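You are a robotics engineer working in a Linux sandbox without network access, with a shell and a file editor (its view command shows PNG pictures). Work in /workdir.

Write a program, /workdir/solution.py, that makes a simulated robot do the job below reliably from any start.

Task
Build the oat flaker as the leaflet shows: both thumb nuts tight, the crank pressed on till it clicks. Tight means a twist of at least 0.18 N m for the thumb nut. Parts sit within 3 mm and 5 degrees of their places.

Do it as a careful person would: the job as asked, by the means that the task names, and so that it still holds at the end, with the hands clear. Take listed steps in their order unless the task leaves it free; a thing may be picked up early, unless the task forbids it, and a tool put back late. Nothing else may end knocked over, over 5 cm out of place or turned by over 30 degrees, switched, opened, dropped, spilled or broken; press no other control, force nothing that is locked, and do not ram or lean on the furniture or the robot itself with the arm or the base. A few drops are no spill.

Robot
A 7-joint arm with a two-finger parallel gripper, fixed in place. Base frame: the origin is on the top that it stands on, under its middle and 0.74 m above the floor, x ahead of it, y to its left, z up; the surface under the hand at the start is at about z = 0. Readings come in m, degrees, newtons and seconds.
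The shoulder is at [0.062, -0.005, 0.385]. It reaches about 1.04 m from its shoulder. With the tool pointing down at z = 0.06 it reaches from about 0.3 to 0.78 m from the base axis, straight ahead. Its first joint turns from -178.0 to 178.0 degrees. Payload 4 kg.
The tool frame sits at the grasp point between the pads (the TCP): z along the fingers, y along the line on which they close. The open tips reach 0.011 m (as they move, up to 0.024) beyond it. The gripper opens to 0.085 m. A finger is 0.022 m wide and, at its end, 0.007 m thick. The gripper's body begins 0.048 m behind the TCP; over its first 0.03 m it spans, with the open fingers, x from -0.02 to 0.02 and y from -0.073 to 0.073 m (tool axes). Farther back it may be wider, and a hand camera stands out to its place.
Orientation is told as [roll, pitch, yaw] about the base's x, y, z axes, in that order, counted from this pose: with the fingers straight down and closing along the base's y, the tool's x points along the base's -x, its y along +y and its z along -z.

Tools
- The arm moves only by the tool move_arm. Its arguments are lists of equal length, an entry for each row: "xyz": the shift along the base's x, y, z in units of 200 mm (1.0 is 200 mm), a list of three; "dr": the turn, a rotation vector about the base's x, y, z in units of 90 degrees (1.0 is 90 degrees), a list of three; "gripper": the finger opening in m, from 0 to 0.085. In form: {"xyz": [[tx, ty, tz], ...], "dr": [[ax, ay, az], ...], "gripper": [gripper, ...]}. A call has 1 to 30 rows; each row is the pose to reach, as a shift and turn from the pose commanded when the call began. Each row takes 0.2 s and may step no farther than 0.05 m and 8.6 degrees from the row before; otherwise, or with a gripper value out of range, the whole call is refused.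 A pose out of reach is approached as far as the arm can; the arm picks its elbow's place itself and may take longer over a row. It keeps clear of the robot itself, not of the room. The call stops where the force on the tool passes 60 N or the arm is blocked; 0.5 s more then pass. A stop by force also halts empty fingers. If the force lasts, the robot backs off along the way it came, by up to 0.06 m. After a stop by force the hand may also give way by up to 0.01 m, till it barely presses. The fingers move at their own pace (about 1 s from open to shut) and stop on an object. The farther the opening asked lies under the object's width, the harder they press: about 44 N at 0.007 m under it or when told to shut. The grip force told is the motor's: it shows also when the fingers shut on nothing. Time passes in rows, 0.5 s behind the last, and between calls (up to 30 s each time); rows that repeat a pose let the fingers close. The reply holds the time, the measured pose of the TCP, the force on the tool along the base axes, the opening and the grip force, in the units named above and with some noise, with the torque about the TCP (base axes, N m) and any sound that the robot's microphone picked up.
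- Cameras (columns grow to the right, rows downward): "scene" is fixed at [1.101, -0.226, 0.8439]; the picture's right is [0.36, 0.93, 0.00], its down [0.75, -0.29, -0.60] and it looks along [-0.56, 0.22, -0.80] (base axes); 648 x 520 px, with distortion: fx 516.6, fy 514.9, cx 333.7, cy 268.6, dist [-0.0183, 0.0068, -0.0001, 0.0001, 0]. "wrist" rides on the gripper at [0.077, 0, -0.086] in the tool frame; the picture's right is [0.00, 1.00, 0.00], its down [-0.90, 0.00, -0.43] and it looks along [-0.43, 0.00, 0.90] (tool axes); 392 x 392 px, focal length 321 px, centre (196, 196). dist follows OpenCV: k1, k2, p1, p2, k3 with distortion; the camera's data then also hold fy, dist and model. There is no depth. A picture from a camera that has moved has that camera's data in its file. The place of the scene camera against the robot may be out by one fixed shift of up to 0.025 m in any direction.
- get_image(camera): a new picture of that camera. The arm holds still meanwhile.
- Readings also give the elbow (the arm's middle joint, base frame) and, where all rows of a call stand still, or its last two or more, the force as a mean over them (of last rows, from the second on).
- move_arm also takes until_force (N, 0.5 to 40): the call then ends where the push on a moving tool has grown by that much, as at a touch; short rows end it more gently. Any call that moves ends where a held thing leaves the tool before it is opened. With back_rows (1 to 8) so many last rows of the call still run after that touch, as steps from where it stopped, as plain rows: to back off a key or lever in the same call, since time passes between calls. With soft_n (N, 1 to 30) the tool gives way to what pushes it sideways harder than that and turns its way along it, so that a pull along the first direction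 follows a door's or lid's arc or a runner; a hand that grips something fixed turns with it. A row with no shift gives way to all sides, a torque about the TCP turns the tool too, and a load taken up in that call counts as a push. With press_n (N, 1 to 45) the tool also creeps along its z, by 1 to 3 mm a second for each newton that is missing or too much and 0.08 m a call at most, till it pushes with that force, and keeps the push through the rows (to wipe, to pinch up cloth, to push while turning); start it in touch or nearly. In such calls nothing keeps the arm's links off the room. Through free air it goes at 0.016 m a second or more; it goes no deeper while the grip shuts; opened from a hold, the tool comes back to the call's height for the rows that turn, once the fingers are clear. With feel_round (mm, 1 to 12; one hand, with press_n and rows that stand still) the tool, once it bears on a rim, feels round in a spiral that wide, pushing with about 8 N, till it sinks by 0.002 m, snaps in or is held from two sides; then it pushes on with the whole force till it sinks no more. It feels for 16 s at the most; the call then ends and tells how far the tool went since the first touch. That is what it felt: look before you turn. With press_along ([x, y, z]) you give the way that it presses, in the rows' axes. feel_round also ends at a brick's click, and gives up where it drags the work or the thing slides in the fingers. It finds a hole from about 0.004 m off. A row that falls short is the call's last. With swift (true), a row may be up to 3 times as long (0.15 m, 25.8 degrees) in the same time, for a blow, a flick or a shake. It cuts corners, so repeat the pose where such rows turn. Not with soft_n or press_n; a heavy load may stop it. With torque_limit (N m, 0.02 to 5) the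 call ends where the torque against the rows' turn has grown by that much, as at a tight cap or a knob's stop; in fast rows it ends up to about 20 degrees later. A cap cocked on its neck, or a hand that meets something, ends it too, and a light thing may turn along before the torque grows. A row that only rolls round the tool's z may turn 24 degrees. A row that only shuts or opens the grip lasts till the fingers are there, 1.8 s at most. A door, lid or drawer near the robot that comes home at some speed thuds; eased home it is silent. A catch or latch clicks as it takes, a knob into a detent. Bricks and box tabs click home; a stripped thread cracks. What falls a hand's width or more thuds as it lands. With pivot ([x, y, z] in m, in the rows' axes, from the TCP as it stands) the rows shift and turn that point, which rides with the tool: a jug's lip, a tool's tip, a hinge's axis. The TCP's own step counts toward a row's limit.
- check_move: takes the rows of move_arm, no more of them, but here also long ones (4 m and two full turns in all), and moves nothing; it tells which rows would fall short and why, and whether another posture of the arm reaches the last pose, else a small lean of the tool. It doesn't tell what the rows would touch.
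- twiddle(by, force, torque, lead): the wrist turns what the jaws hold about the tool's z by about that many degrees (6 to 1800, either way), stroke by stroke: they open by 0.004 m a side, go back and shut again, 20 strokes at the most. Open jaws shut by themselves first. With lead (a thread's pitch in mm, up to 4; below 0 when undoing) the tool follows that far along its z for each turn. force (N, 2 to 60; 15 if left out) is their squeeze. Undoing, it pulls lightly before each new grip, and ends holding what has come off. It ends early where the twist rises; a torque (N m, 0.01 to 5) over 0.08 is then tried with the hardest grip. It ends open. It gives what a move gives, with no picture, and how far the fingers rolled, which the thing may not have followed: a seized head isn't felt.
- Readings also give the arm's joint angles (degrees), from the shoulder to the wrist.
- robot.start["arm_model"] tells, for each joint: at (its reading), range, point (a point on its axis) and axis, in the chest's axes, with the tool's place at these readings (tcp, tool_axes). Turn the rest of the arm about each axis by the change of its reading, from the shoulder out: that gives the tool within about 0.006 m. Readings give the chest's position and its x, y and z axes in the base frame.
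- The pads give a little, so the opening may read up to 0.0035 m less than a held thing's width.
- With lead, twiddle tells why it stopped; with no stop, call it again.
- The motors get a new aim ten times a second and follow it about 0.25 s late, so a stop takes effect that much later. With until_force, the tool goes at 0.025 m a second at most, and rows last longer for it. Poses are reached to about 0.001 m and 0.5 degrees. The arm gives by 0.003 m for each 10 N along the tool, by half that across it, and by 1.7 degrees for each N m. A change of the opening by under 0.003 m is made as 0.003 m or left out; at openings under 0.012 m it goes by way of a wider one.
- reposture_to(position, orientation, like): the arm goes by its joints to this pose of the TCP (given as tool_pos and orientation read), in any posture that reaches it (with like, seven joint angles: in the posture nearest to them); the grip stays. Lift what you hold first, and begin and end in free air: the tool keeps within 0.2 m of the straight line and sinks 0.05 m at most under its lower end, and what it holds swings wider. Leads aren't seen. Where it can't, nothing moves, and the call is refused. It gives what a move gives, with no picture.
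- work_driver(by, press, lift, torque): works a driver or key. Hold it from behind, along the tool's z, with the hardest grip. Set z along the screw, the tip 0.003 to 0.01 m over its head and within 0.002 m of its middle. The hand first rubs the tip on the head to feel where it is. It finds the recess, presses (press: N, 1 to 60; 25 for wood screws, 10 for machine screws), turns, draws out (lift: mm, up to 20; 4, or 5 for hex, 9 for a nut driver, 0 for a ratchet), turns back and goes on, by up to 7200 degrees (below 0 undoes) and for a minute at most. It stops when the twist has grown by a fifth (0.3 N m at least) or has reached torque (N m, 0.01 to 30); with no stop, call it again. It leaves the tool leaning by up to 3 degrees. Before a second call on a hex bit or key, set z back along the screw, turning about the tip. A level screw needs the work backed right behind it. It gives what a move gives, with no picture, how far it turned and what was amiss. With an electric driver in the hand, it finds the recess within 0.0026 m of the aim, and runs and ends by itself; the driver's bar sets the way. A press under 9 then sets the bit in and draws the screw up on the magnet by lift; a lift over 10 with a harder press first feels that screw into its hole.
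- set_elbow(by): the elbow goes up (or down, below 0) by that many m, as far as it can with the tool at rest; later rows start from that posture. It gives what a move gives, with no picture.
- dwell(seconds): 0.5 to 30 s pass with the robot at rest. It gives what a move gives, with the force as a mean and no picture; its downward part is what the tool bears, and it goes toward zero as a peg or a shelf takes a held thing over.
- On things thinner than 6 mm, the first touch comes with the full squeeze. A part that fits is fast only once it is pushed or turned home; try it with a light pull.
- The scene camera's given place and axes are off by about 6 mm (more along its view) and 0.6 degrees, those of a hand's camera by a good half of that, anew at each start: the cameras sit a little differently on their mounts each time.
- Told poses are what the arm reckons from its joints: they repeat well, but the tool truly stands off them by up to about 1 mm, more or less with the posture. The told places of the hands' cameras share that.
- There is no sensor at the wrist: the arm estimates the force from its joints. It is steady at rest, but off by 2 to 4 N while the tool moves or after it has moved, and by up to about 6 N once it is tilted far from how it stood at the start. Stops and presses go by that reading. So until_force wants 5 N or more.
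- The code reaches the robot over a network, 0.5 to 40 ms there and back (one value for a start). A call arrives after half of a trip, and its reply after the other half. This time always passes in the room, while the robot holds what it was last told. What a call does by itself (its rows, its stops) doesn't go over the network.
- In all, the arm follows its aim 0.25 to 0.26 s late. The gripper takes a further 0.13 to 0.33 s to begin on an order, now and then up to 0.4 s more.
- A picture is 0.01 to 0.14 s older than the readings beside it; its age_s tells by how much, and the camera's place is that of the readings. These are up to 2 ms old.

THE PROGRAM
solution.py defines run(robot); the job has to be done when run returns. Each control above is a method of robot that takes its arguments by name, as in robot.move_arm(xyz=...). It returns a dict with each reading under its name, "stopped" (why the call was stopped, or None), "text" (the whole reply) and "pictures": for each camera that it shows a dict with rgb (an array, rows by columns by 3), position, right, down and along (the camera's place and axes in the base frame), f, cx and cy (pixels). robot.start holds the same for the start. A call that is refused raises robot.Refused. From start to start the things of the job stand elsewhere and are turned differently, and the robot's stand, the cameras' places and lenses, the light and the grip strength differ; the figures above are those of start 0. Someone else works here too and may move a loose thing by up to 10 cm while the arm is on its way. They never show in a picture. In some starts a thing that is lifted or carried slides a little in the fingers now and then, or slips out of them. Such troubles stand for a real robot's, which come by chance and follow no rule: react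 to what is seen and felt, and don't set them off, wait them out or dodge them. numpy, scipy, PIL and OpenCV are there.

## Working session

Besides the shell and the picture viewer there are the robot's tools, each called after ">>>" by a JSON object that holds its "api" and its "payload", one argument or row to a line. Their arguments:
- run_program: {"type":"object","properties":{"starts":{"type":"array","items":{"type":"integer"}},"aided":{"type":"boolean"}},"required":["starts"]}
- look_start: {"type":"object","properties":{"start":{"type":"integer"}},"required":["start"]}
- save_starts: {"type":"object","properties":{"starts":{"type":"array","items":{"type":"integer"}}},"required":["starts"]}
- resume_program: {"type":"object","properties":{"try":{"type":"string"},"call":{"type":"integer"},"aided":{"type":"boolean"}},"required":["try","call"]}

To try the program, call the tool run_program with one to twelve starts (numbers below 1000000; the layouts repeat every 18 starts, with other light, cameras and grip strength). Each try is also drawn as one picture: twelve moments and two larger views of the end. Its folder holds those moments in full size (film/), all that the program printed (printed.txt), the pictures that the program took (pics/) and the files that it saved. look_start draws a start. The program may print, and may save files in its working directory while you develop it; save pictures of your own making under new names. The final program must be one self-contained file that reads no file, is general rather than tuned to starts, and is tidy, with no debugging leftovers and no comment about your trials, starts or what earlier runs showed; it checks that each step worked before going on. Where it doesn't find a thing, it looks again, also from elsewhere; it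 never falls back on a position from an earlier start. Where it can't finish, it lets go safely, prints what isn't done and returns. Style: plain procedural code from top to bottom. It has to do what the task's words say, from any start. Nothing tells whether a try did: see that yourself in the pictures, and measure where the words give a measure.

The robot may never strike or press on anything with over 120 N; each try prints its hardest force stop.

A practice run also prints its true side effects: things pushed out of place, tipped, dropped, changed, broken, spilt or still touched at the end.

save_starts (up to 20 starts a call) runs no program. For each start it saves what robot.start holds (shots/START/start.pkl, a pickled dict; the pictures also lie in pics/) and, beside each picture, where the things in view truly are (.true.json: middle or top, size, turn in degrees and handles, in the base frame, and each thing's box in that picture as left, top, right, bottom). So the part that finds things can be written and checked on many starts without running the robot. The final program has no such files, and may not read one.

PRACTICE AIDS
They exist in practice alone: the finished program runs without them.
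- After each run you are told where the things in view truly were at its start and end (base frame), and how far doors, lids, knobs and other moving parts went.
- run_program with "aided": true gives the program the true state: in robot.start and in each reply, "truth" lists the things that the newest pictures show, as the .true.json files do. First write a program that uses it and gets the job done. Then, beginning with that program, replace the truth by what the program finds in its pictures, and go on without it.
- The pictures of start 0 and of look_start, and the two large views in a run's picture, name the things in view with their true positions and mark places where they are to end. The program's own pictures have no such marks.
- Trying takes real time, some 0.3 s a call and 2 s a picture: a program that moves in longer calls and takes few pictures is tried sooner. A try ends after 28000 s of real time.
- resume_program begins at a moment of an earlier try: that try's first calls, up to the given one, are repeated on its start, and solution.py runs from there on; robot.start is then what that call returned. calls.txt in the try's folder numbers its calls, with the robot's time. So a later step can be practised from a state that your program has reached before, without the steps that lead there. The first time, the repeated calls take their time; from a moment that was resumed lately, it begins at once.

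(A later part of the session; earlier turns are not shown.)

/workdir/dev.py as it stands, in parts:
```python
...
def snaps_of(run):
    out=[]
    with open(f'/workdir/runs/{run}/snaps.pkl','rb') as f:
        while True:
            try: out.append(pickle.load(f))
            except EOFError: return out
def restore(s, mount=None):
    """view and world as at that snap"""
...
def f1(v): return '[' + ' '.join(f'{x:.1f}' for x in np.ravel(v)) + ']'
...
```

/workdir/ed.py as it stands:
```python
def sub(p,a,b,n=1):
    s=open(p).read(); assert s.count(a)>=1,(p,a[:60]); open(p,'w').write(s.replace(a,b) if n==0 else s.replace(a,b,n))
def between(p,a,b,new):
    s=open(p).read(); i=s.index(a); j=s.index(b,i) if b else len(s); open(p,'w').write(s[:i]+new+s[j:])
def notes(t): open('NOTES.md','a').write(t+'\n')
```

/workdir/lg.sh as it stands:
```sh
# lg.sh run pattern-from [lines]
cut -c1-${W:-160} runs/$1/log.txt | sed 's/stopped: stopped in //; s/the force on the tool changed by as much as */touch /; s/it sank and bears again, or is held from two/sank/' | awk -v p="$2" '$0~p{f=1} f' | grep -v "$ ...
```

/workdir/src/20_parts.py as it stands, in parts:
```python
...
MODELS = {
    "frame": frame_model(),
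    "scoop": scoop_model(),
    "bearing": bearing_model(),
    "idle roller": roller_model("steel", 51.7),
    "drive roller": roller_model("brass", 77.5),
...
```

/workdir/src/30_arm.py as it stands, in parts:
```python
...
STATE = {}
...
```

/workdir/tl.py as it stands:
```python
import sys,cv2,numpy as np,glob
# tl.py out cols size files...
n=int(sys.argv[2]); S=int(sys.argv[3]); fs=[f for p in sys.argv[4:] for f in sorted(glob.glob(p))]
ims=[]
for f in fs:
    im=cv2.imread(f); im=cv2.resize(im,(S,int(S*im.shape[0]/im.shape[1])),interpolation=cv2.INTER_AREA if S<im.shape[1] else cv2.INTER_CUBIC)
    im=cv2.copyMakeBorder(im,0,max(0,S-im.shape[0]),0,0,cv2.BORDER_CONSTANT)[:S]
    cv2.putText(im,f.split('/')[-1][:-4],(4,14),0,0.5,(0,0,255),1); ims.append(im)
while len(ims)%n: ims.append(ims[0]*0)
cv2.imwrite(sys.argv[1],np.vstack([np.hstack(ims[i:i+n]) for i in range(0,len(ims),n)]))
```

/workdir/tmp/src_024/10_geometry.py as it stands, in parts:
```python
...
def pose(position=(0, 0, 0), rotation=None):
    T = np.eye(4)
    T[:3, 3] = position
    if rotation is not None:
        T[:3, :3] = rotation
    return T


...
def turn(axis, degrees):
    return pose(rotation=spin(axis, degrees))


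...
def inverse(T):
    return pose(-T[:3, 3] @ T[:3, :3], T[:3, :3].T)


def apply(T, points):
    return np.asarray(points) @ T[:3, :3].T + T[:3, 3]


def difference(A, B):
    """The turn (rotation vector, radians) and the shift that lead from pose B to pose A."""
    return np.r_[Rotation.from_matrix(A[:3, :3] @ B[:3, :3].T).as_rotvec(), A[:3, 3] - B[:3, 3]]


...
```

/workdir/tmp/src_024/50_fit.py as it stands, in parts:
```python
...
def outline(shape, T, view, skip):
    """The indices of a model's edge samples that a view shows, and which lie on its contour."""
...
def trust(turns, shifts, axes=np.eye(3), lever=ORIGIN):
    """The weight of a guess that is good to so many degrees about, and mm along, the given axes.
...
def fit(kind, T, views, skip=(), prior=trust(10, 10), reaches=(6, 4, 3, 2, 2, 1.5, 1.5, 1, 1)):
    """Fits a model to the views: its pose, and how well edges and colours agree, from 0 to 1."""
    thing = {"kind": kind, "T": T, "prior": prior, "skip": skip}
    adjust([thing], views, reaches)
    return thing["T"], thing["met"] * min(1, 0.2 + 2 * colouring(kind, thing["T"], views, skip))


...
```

```bash
cd /workdir && S='s/stopped: stopped in //; s/the force on the tool changed by as much as */touch /; s/it sank and bears again, or is held from two/sank/; s/; the commanded.*F/ F/'; p(){ awk -v a=$2 -v b=$3 '{n=substr($2,2)+0} n>=a&&n<=b' runs/025_start$1/log.txt | sed "$S" | grep -v "let_go\|moved" | cut -c1-150; }; p 6 195 211; p 6 275 352; echo; p 7 33 44; echo; p 16 150 200; echo;  p 2 305 330
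```

```text
369s #195    frame True turn[0.0 -0.0 -0.1] shift[-0.1 -0.2 -0.0] ERR[-1.0 -1.2 -0.1] tilt 1/1
369s #195   check_seat drive roller True turn[0.0 0.0 0.0] shift[0.8 -0.3 0.0] seen turn[-0.0 -0.4 0.2] shift[0.8 -0.5 -0.0] ERR[-0.6 -0.4 0.4] tilt 9
369s #195 INSTALLED drive roller
369s #195 INSTALL keeper 1
377s #199    recognise keeper 1 q=0.93 ('[745.7 -424.1 19.1]', 'up [0.7 -2.5 9.6]')
377s #199   locate keeper 1 True turn[-0.7 -0.9 -0.2] shift[-0.2 0.4 -0.6] ERR[-0.3 -1.1 0.1] tilt 15/16
377s #199   plan keeper 1 cost 14.0 x1 w16 G[0.0 11.1 31.8] dir[0.0 2.6 -9.7] tilts 18,15 open 30 9s
397s #205    feel left 0.5 F [0.6 -1.0 -0.8]
400s #208    grip q=0.41 turn[-0.0 -0.0 0.0] shift[0.1 0.0 -0.0] ERR[-0.4 1.1 0.2] tilt 23/17
400s #208   take keeper 1 True w 0.0167 F 30.8
408s #211    grip q=0.38 turn[0.0 0.0 0.0] shift[0.0 0.0 0.0] ERR[-0.7 1.1 0.2] tilt 1/15
408s #211   bring_to_seat False
511s #277    move_arm row 5: touch F [0.4, -1.0, 0.0] w 0.0161 {}
513s #277    feel left 26.3 F [0.4 -1.0 0.0]
513s #278    move_arm row 3: sank F [0.1, -1.8, 1.1] w 0.0161 {'the tool went since the first touch': [0.0, 0.0014, -0.0113]}
516s #279    move_arm row 3: touch F [1.1, -2.1, 1.2] w 0.0161 {}
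517s #279    feel left 14.2 F [1.1 -2.1 1.2]
517s #280    move_arm row 3: sank F [-0.4, -2.2, 1.7] w 0.0161 {'the tool went since the first touch': [0.0022, 0.0011, -0.0121]}
522s #281    feel left 2.3 F [-0.7 -1.8 4.1]
522s #281   bring_to_seat True
529s #287    frame True turn[-0.0 0.0 0.0] shift[0.2 0.3 0.0] ERR[-0.9 0.3 0.0] tilt 1/1
529s #287   check_seat keeper 2 False turn[-5.9 1.1 -0.3] shift[-0.4 -0.6 7.9]  ERR[-1.1 -0.3 0.5] tilt 6/7
535s #291    recognise keeper 2 q=0.75 ('[482.8 -423.5 119.3]', 'up [0.5 1.1 9.9]')
535s #291   locate keeper 2 True turn[0.7 0.5 0.0] shift[-0.2 -0.1 0.8] ERR[-1.2 -0.5 1.3] tilt 7/7
535s #291   plan keeper 2 cost 7.2 x1 w16 G[0.0 -0.0 -20.7] dir[0.0 0.0 10.0] tilts 7,1 open 30 8s
552s #297    feel left 1.0 F [0.4 -1.3 -0.7]
556s #300   take keeper 2 False w 0.0304 F 0.0
560s #304    recognise keeper 2 q=0.71 ('[482.9 -423.7 118.5]', 'up [0.7 1.2 9.9]')
560s #304   locate keeper 2 True turn[1.0 0.4 0.2] shift[0.0 -0.1 -0.8] ERR[-1.1 -0.7 0.5] tilt 8/8
560s #304   plan keeper 2 cost 8.2 x1 w16 G[0.0 18.0 -20.7] dir[0.0 0.0 10.0] tilts 8,1 open 30 7s
575s #309    feel left 0.5 F [-0.2 -1.7 1.2]
580s #312   take keeper 2 False w 0.0301 F 0.1
584s #316    recognise keeper 2 q=0.72 ('[483.4 -423.5 118.4]', 'up [1.3 1.1 9.9]')
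584s #316   locate keeper 2 True turn[3.3 -0.8 -0.6] shift[0.5 0.5 -0.1] ERR[-0.6 -0.5 1.4] tilt 10/10
584s #316   plan keeper 2 cost 8.2 x1 w16 G[0.0 18.0 -20.7] dir[0.0 0.0 10.0] tilts 10,1 open 30 6s
598s #321    feel left 0.3 F [0.4 -1.2 1.1]
601s #323    feel left 0.8 F [0.6 -1.2 -0.3]
601s #324    grip q=0.82 turn[-0.0 0.1 -0.0] shift[0.7 -0.2 0.0] ERR[-1.3 0.7 -1.0] tilt 171/10
601s #324   take keeper 2 True w 0.0161 F 31.1
602s #326    grip q=0.83 turn[0.0 0.0 0.0] shift[0.1 -0.1 0.0] ERR[-0.7 0.8 -1.0] tilt 179/2
602s #326    frame True turn[-0.0 0.0 0.2] shift[-0.4 -0.5 -0.0] ERR[-0.9 0.3 -0.4] tilt 1/1
605s #329    feel left 0.8 F [-0.7 -2.6 0.6]
605s #330    grip q=0.83 turn[0.0 0.1 -0.0] shift[-0.1 -0.1 0.0] ERR[-1.5 0.6 -0.3] tilt 179/2
605s #330    frame True turn[-0.0 -0.0 0.0] shift[0.4 0.2 0.0] ERR[-0.7 0.8 -0.4] tilt 1/1
607s #333    move_arm row 5: touch F [-0.7, -2.1, 0.7] w 0.0161 {}
609s #333    feel left 26.1 F [-0.7 -2.1 0.7]
609s #334    move_arm row 3: sank F [0.9, -1.8, 1.8] w 0.0161 {'the tool went since the first touch': [0.0004, 0.001, -0.0127]}
614s #335    feel left 2.2 F [0.5 -1.4 4.4]
614s #335   bring_to_seat True
622s #341    frame True turn[0.0 -0.0 -0.2] shift[0.2 -0.2 0.0] ERR[0.2 0.7 -1.2] tilt 1/1
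622s #341   check_seat keeper 2 False turn[-5.8 4.0 -0.3] shift[0.5 0.6 7.0]  ERR[-1.6 -0.9 0.7] tilt 172/10
627s #345    recognise keeper 2 q=0.72 ('[482.9 -423.5 118.0]', 'up [1.1 -1.0 -9.9]')
627s #345   locate keeper 2 True turn[1.2 -0.2 -0.1] shift[0.4 0.3 0.3] ERR[-1.1 -0.5 1.0] tilt 171/10
627s #345   plan keeper 2 cost 8.2 x1 w16 G[0.0 18.0 32.7] dir[0.0 0.0 -10.0] tilts 9,1 open 30 6s
641s #351    feel left 0.4 F [0.3 -1.6 0.3]

98s #35    feel left 0.6 F [0.8 1.0 1.2]
100s #38    grip q=0.87 turn[0.1 -0.1 -0.1] shift[-1.2 0.1 -0.0] ERR[0.5 -1.2 0.4] tilt 1/0
100s #38   take scoop True w 0.0027 F 34.9
110s #41    grip q=0.64 turn[-0.0 -34.3 0.1] shift[-20.4 0.2 -7.1] ERR[-12.8 -1.9 -8.3] tilt 34/3
110s #41    frame True turn[0.0 -0.0 -0.1] shift[0.7 0.3 0.0] ERR[-0.5 -0.6 -0.3] tilt 0/0
117s #43    feel left 2.2 F [1.9 -0.2 4.2]
117s #44    grip q=0.21 turn[0.0 0.0 0.0] shift[0.0 0.0 0.0] ERR[-12.5 3.9 6.3] tilt 0/41
117s #44   bring_to_seat False

282s #150    grip q=0.88 turn[-0.0 -0.0 0.0] shift[-0.0 0.0 -0.0] ERR[1.2 -0.3 0.1] tilt 1/2
282s #150    frame True turn[-0.0 0.0 0.1] shift[-0.3 0.3 -0.0] ERR[1.9 -0.1 -0.1] tilt 2/1
284s #153    move_arm row 9: touch F [-0.5, -0.8, -0.8] w 0.016 {}
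286s #153    feel left 41.0 F [-0.5 -0.8 -0.8]
286s #154    move_arm stopped: None F [-1.1, -6.6, 9.5] w 0.016 {'the tool went since the first touch': [-0.0042, 0.0089, -0.0006]}
300s #155    feel left 0.5 F [-0.9 -6.5 9.4]
300s #155   bring_to_seat True
309s #162    frame True turn[0.4 -2.1 0.1] shift[8.4 1.0 -0.4] ERR[0.0 1.7 2.2] tilt 1/2
309s #162   check_seat bearing 2 False turn[-0.2 2.8 0.3] shift[3.6 1.5 -1.8]  ERR[0.9 1.4 -0.2] tilt 2/2
315s #166    recognise bearing 2 q=0.70 ('[423.2 425.9 92.9]', 'up [0.4 -0.1 10.0]')
315s #166    way round margin 0.14 views 2 turned 1 up [0.3 -0.1 10.0]
315s #166   locate bearing 2 True turn[0.6 0.4 -0.2] shift[0.3 -0.3 0.3] ERR[1.2 0.9 0.1] tilt 2/2
315s #166   plan bearing 2 cost 6.4 x1 w16 G[0.0 0.0 34.7] dir[0.0 0.0 -10.0] tilts 2,1 open 30 5s
329s #172    feel left 0.4 F [-1.6 -1.8 1.2]
334s #174    feel left 0.5 F [-1.5 -0.5 -0.3]
334s #175    grip q=0.92 turn[-0.0 0.0 0.1] shift[-1.3 0.1 -0.0] ERR[1.0 -1.2 -0.4] tilt 1/2
334s #175   take bearing 2 True w 0.016 F 27.6
334s #177    grip q=0.94 turn[-0.0 0.0 0.0] shift[-0.1 0.0 -0.0] ERR[1.4 -0.9 -0.2] tilt 1/1
334s #177    frame True turn[-0.0 2.0 -0.3] shift[-0.3 -0.9 0.4] ERR[2.7 0.2 0.1] tilt 2/2
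338s #180    feel left 0.7 F [-1.6 -1.0 1.4]
338s #181    grip q=0.92 turn[-0.0 0.0 0.0] shift[-0.0 0.0 -0.0] ERR[1.3 -0.3 0.0] tilt 1/2
338s #181    frame True turn[-0.0 0.0 0.2] shift[0.7 1.4 0.0] ERR[1.3 -0.5 0.1] tilt 2/2
339s #183    move_arm row 5: touch F [-0.9, -1.4, 1.4] w 0.016 {}
340s #183    feel left 52.0 F [-0.9 -1.4 1.4]
340s #184    move_arm row 3: sank F [0.2, -0.7, 0.6] w 0.016 {'the tool went since the first touch': [-0.0012, -0.0016, -0.0409]}
349s #185    feel left 0.5 F [0.1 -0.8 1.0]
349s #185   bring_to_seat True
358s #192    frame True turn[-0.0 0.0 0.2] shift[-0.5 0.0 -0.0] ERR[0.9 0.7 0.6] tilt 2/2
358s #192   check_seat bearing 2 True turn[0.0 0.0 0.0] shift[0.4 0.4 0.0] seen turn[-0.3 1.3 -0.0] shift[0.9 0.6 -0.4] ERR[1.4 0.4 0.5] tilt 2/2
358s #192 INSTALLED bearing 2
358s #192 INSTALL idle roller
365s #197    recognise idle roller q=0.87 ('[720.5 313.6 29.0]', 'up [0.0 0.0 10.0]')
365s #197   locate idle roller True turn[-1.1 -0.5 179.7] shift[0.5 -2.8 -0.5] ERR[0.5 0.6 -0.0] tilt 90/90
365s #197   plan idle roller cost 3.7 x1 w30 G[0.0 0.0 16.9] dir[0.0 0.0 -10.0] tilts 5,5 open 44 0s

590s #306    move_arm row 8: touch F [-0.9, -0.6, 0.7] w 0.016 {}
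593s #306    feel left 14.8 F [-0.9 -0.6 0.7]
593s #307    move_arm row 3: sank F [0.5, 0.6, -0.4] w 0.016 {'the tool went since the first touch': [0.0, -0.0025, -0.0099]}
598s #308    move_arm row 2: touch F [0.4, 0.4, 0.0] w 0.016 {}
599s #308    feel left 5.1 F [0.4 0.4 0.0]
599s #309    move_arm stopped: None F [-3.1, -1.5, 10.4] w 0.016 {'the tool went since the first touch': [0.0013, 0.0037, -0.0004]}
616s #310    move_arm row 2: touch F [-1.5, -1.4, 0.9] w 0.016 {}
617s #310    feel left 4.2 F [-1.5 -1.4 0.9]
617s #311    move_arm stopped: None F [1.1, 2.9, 5.1] w 0.016 {'the tool went since the first touch': [0.0005, -0.0008, -0.0007]}
635s #312    feel left 3.2 F [-0.8 1.8 10.3]
635s #312   bring_to_seat True
643s #318    frame True turn[-0.0 0.0 -0.5] shift[-3.5 0.4 0.2] ERR[0.5 -0.1 -0.1] tilt 3/3
643s #318   check_seat keeper 2 False turn[0.3 1.7 5.6] shift[0.2 -0.2 8.3]  ERR[0.1 -0.2 -0.7] tilt 178/3
649s #322    recognise keeper 2 q=0.68 ('[603.6 -24.7 117.4]', 'up [0.1 0.3 -10.0]')
649s #322    recognise keeper 2 q=0.20 ('[532.4 -80.6 20.0]', 'up [0.0 0.0 10.0]')
649s #322    recognise keeper 2 q=0.59 ('[394.1 -172.2 33.8]', 'up [1.4 5.6 8.2]')
649s #322   locate keeper 2 True turn[-0.1 0.1 0.0] shift[-0.5 0.5 0.1] ERR[-0.4 0.3 -0.6] tilt 178/3
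649s #322   plan keeper 2 cost 8.0 x1 w16 G[0.0 18.0 32.7] dir[0.0 0.0 -10.0] tilts 2,3 open 30 6s
667s #328    feel left 0.4 F [1.2 0.0 -0.8]
670s #330    feel left 0.6 F [1.0 -0.7 -0.9]
```

```bash
cd /workdir && python - <<'E'
from ed import *
notes("025 more: keeper accepted while still on pin tops (release 5.5+near 2.8) -> go to true seat; restore orientation after feel_round; arm lateral stiffness ~1N/mm; frame has 2mm feet (tilts when 2 feet are off board); see_frame good q>=.62, bad up to .65 -> multi-start; scoop false slide in 025_7 #41; crank grip q low in 025_2 #580,#637")
E
python tl.py tmp/a.jpg 3 520 runs/025_start7/d0038*grip* runs/025_start7/d0041*grip* runs/025_start7/d0044*grip* runs/025_start2/d0580*grip* runs/025_start2/d0637*grip* runs/025_start13/d0569*grip*
```

```text
(no output)
```

View /workdir/tmp/a.jpg

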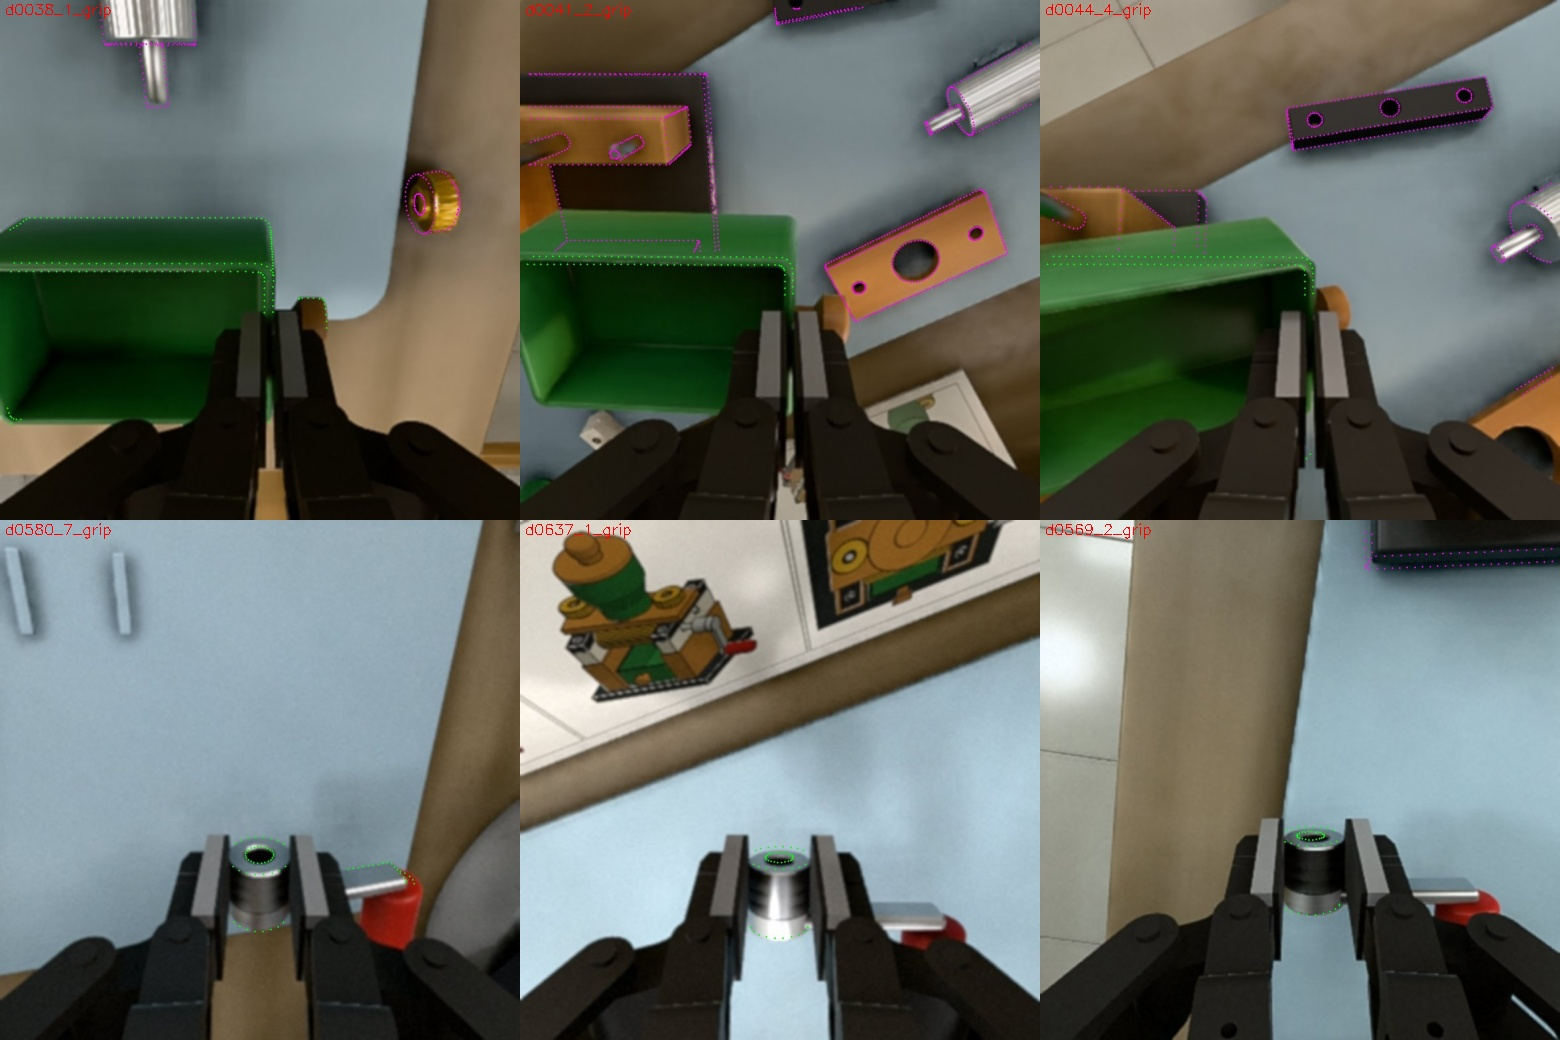

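```bash
cd /workdir && cat mkgrips.py t25.py; python - <<'E'
exec(open('dev.py').read())
S={s['n']:s for s in snaps_of('025_start7')}
for n in (38,41):
    v=restore(S[n]); held=STATE['held']; shape=MODELS['scoop']; axes=v['tool'][:3,:3]; pads=pose(held['centre'])
    for pr in ((0.15,0.15,0.15),(0.15,6,0.15),(3,6,3)):
      for pitch in (0,9,-9,-35):
        guess=v['tool']@pads@turn(Y,pitch)@inverse(pads)@held['grip']; lever=apply(v['tool'],held['centre'])-guess[:3,3]
        T,q=fit('scoop',guess,[v],(id(shape),),trust(pr,(3,0.3,3),axes,lever),(4,3,2,2,1.5,1.5,1,1))
        d=difference(inverse(v['tool'])@T,held['grip'])
        print(n,pr,pitch,round(q,2),f1(d*(57,57,57,1e3,1e3,1e3)),outline(shape,T,v,(id(shape),))[1].sum())
E
```

```text
exec(open('dev.py').read())
import re,sys
out=[]
for run in sys.argv[1:]:
    S={s['n']:s for s in snaps_of(run)}
    for l in open(f'runs/{run}/log.txt'):
        m=re.search(r'#(\d+)    grip q=(\S+) turn\[(.*?)\] shift\[(.*?)\] ERR\[(.*?)\] tilt (\d+)/(\d+)',l)
        if not m: continue
        s=S[int(m.group(1))]; v=lambda k: np.array([float(x) for x in m.group(k).split()])
        est=nudged(s['held']['grip'],np.r_[np.radians(v(3)),v(4)*MM])
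        out.append(dict(tag=f"{run[4:]} {s['n']}",snap=s,true=apply(est,MODELS[s['held']['kind']]['middle'])-v(5)*MM))
pickle.dump(out,open('tmp/grips.pkl','wb')); print(len(out))
exec(open('dev.py').read())
import sys
for k,c in enumerate(pickle.load(open('tmp/grips.pkl','rb'))):
    if k%2!=int(sys.argv[1]): continue
    view=restore(c['snap']); held=STATE['held']; axes=view['tool'][:3,:3]; shape,pads=MODELS[held['kind']],pose(held['centre'])
    def fitted(slip, pitch, depth):
        guess = view["tool"] @ slip @ held["grip"]
        lever = apply(view["tool"], held["centre"]) - guess[:3, 3]
        prior = trust((0.15, pitch, 0.15), (3, 0.3, depth), axes, lever) + spin_lock(held["kind"], guess)
        return fit(held["kind"], guess, [view], (id(shape),), prior, (4, 3, 2, 2, 1.5, 1.5, 1, 1))
    err=lambda T:(apply(inverse(view['tool'])@T,shape['middle'])-c['true'])[[0,2]]*1e3
    n=outline(shape,view['tool']@held['grip'],view,(id(shape),))[1].sum()
    a=fitted(pose(),0.15,0.03); b=fitted(pose(),6,3)
    print(f"{held['kind']:12s} {c['tag']:12s} n{n:4d} before{f1(err(view['tool']@held['grip']))} steady {a[1]:.2f}{f1(err(a[0]))} free {b[1]:.2f}{f1(err(b[0]))} {gap(a[0],b[0])[1]:.0f}deg")
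38 (0.15, 0.15, 0.15) 0 0.88 [0.1 -0.1 -0.1 -1.3 0.1 0.6] 139
38 (0.15, 0.15, 0.15) 9 0.49 [-0.0 8.9 -0.0 0.7 0.2 0.6] 139
38 (0.15, 0.15, 0.15) -9 0.52 [0.0 -8.9 0.0 -1.3 0.1 -3.6] 137
38 (0.15, 0.15, 0.15) -35 0.18 [-0.0 -34.8 0.0 -18.2 0.2 -6.6] 99
38 (0.15, 6, 0.15) 0 0.86 [0.1 -0.4 -0.1 -1.1 0.1 -0.2] 137
38 (0.15, 6, 0.15) 9 0.89 [0.1 -0.1 -0.1 -1.5 0.1 0.9] 140
38 (0.15, 6, 0.15) -9 0.86 [0.1 -0.4 -0.1 -1.1 0.1 -0.2] 137
38 (0.15, 6, 0.15) -35 0.19 [-0.0 -33.7 0.0 -17.9 0.2 -6.3] 99
38 (3, 6, 3) 0 0.9 [1.3 -0.4 0.3 -1.0 -0.6 -0.4] 134
38 (3, 6, 3) 9 0.89 [1.1 -0.2 0.3 -1.3 -0.5 0.4] 137
38 (3, 6, 3) -9 0.93 [1.6 -0.7 0.5 -0.6 -0.9 -1.9] 127
38 (3, 6, 3) -35 0.22 [-0.3 -32.8 -0.3 -17.5 0.4 -6.1] 102
41 (0.15, 0.15, 0.15) 0 0.54 [-0.0 0.0 0.1 1.4 0.2 1.3] 144
41 (0.15, 0.15, 0.15) 9 0.43 [-0.0 9.0 0.1 3.2 0.2 2.9] 150
41 (0.15, 0.15, 0.15) -9 0.42 [0.0 -8.9 -0.0 -3.5 0.2 -1.5] 133
41 (0.15, 0.15, 0.15) -35 0.64 [-0.0 -34.8 0.1 -20.1 0.2 -8.2] 92
41 (0.15, 6, 0.15) 0 0.5 [-0.0 1.1 0.1 1.5 0.2 2.3] 147
41 (0.15, 6, 0.15) 9 0.44 [-0.0 5.0 0.0 1.9 0.2 4.0] 154
41 (0.15, 6, 0.15) -9 0.54 [-0.0 0.6 0.1 1.4 0.2 2.2] 146
41 (0.15, 6, 0.15) -35 0.64 [-0.0 -34.1 0.1 -19.8 0.2 -8.0] 92
41 (3, 6, 3) 0 0.84 [-1.9 -0.1 0.8 1.2 1.2 2.3] 150
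41 (3, 6, 3) 9 0.57 [-1.5 3.8 0.9 1.2 1.0 4.5] 155
41 (3, 6, 3) -9 0.83 [-1.1 -0.0 1.1 0.9 0.6 3.1] 151
41 (3, 6, 3) -35 0.75 [-1.9 -45.0 1.7 -25.4 0.8 -9.0] 107
```

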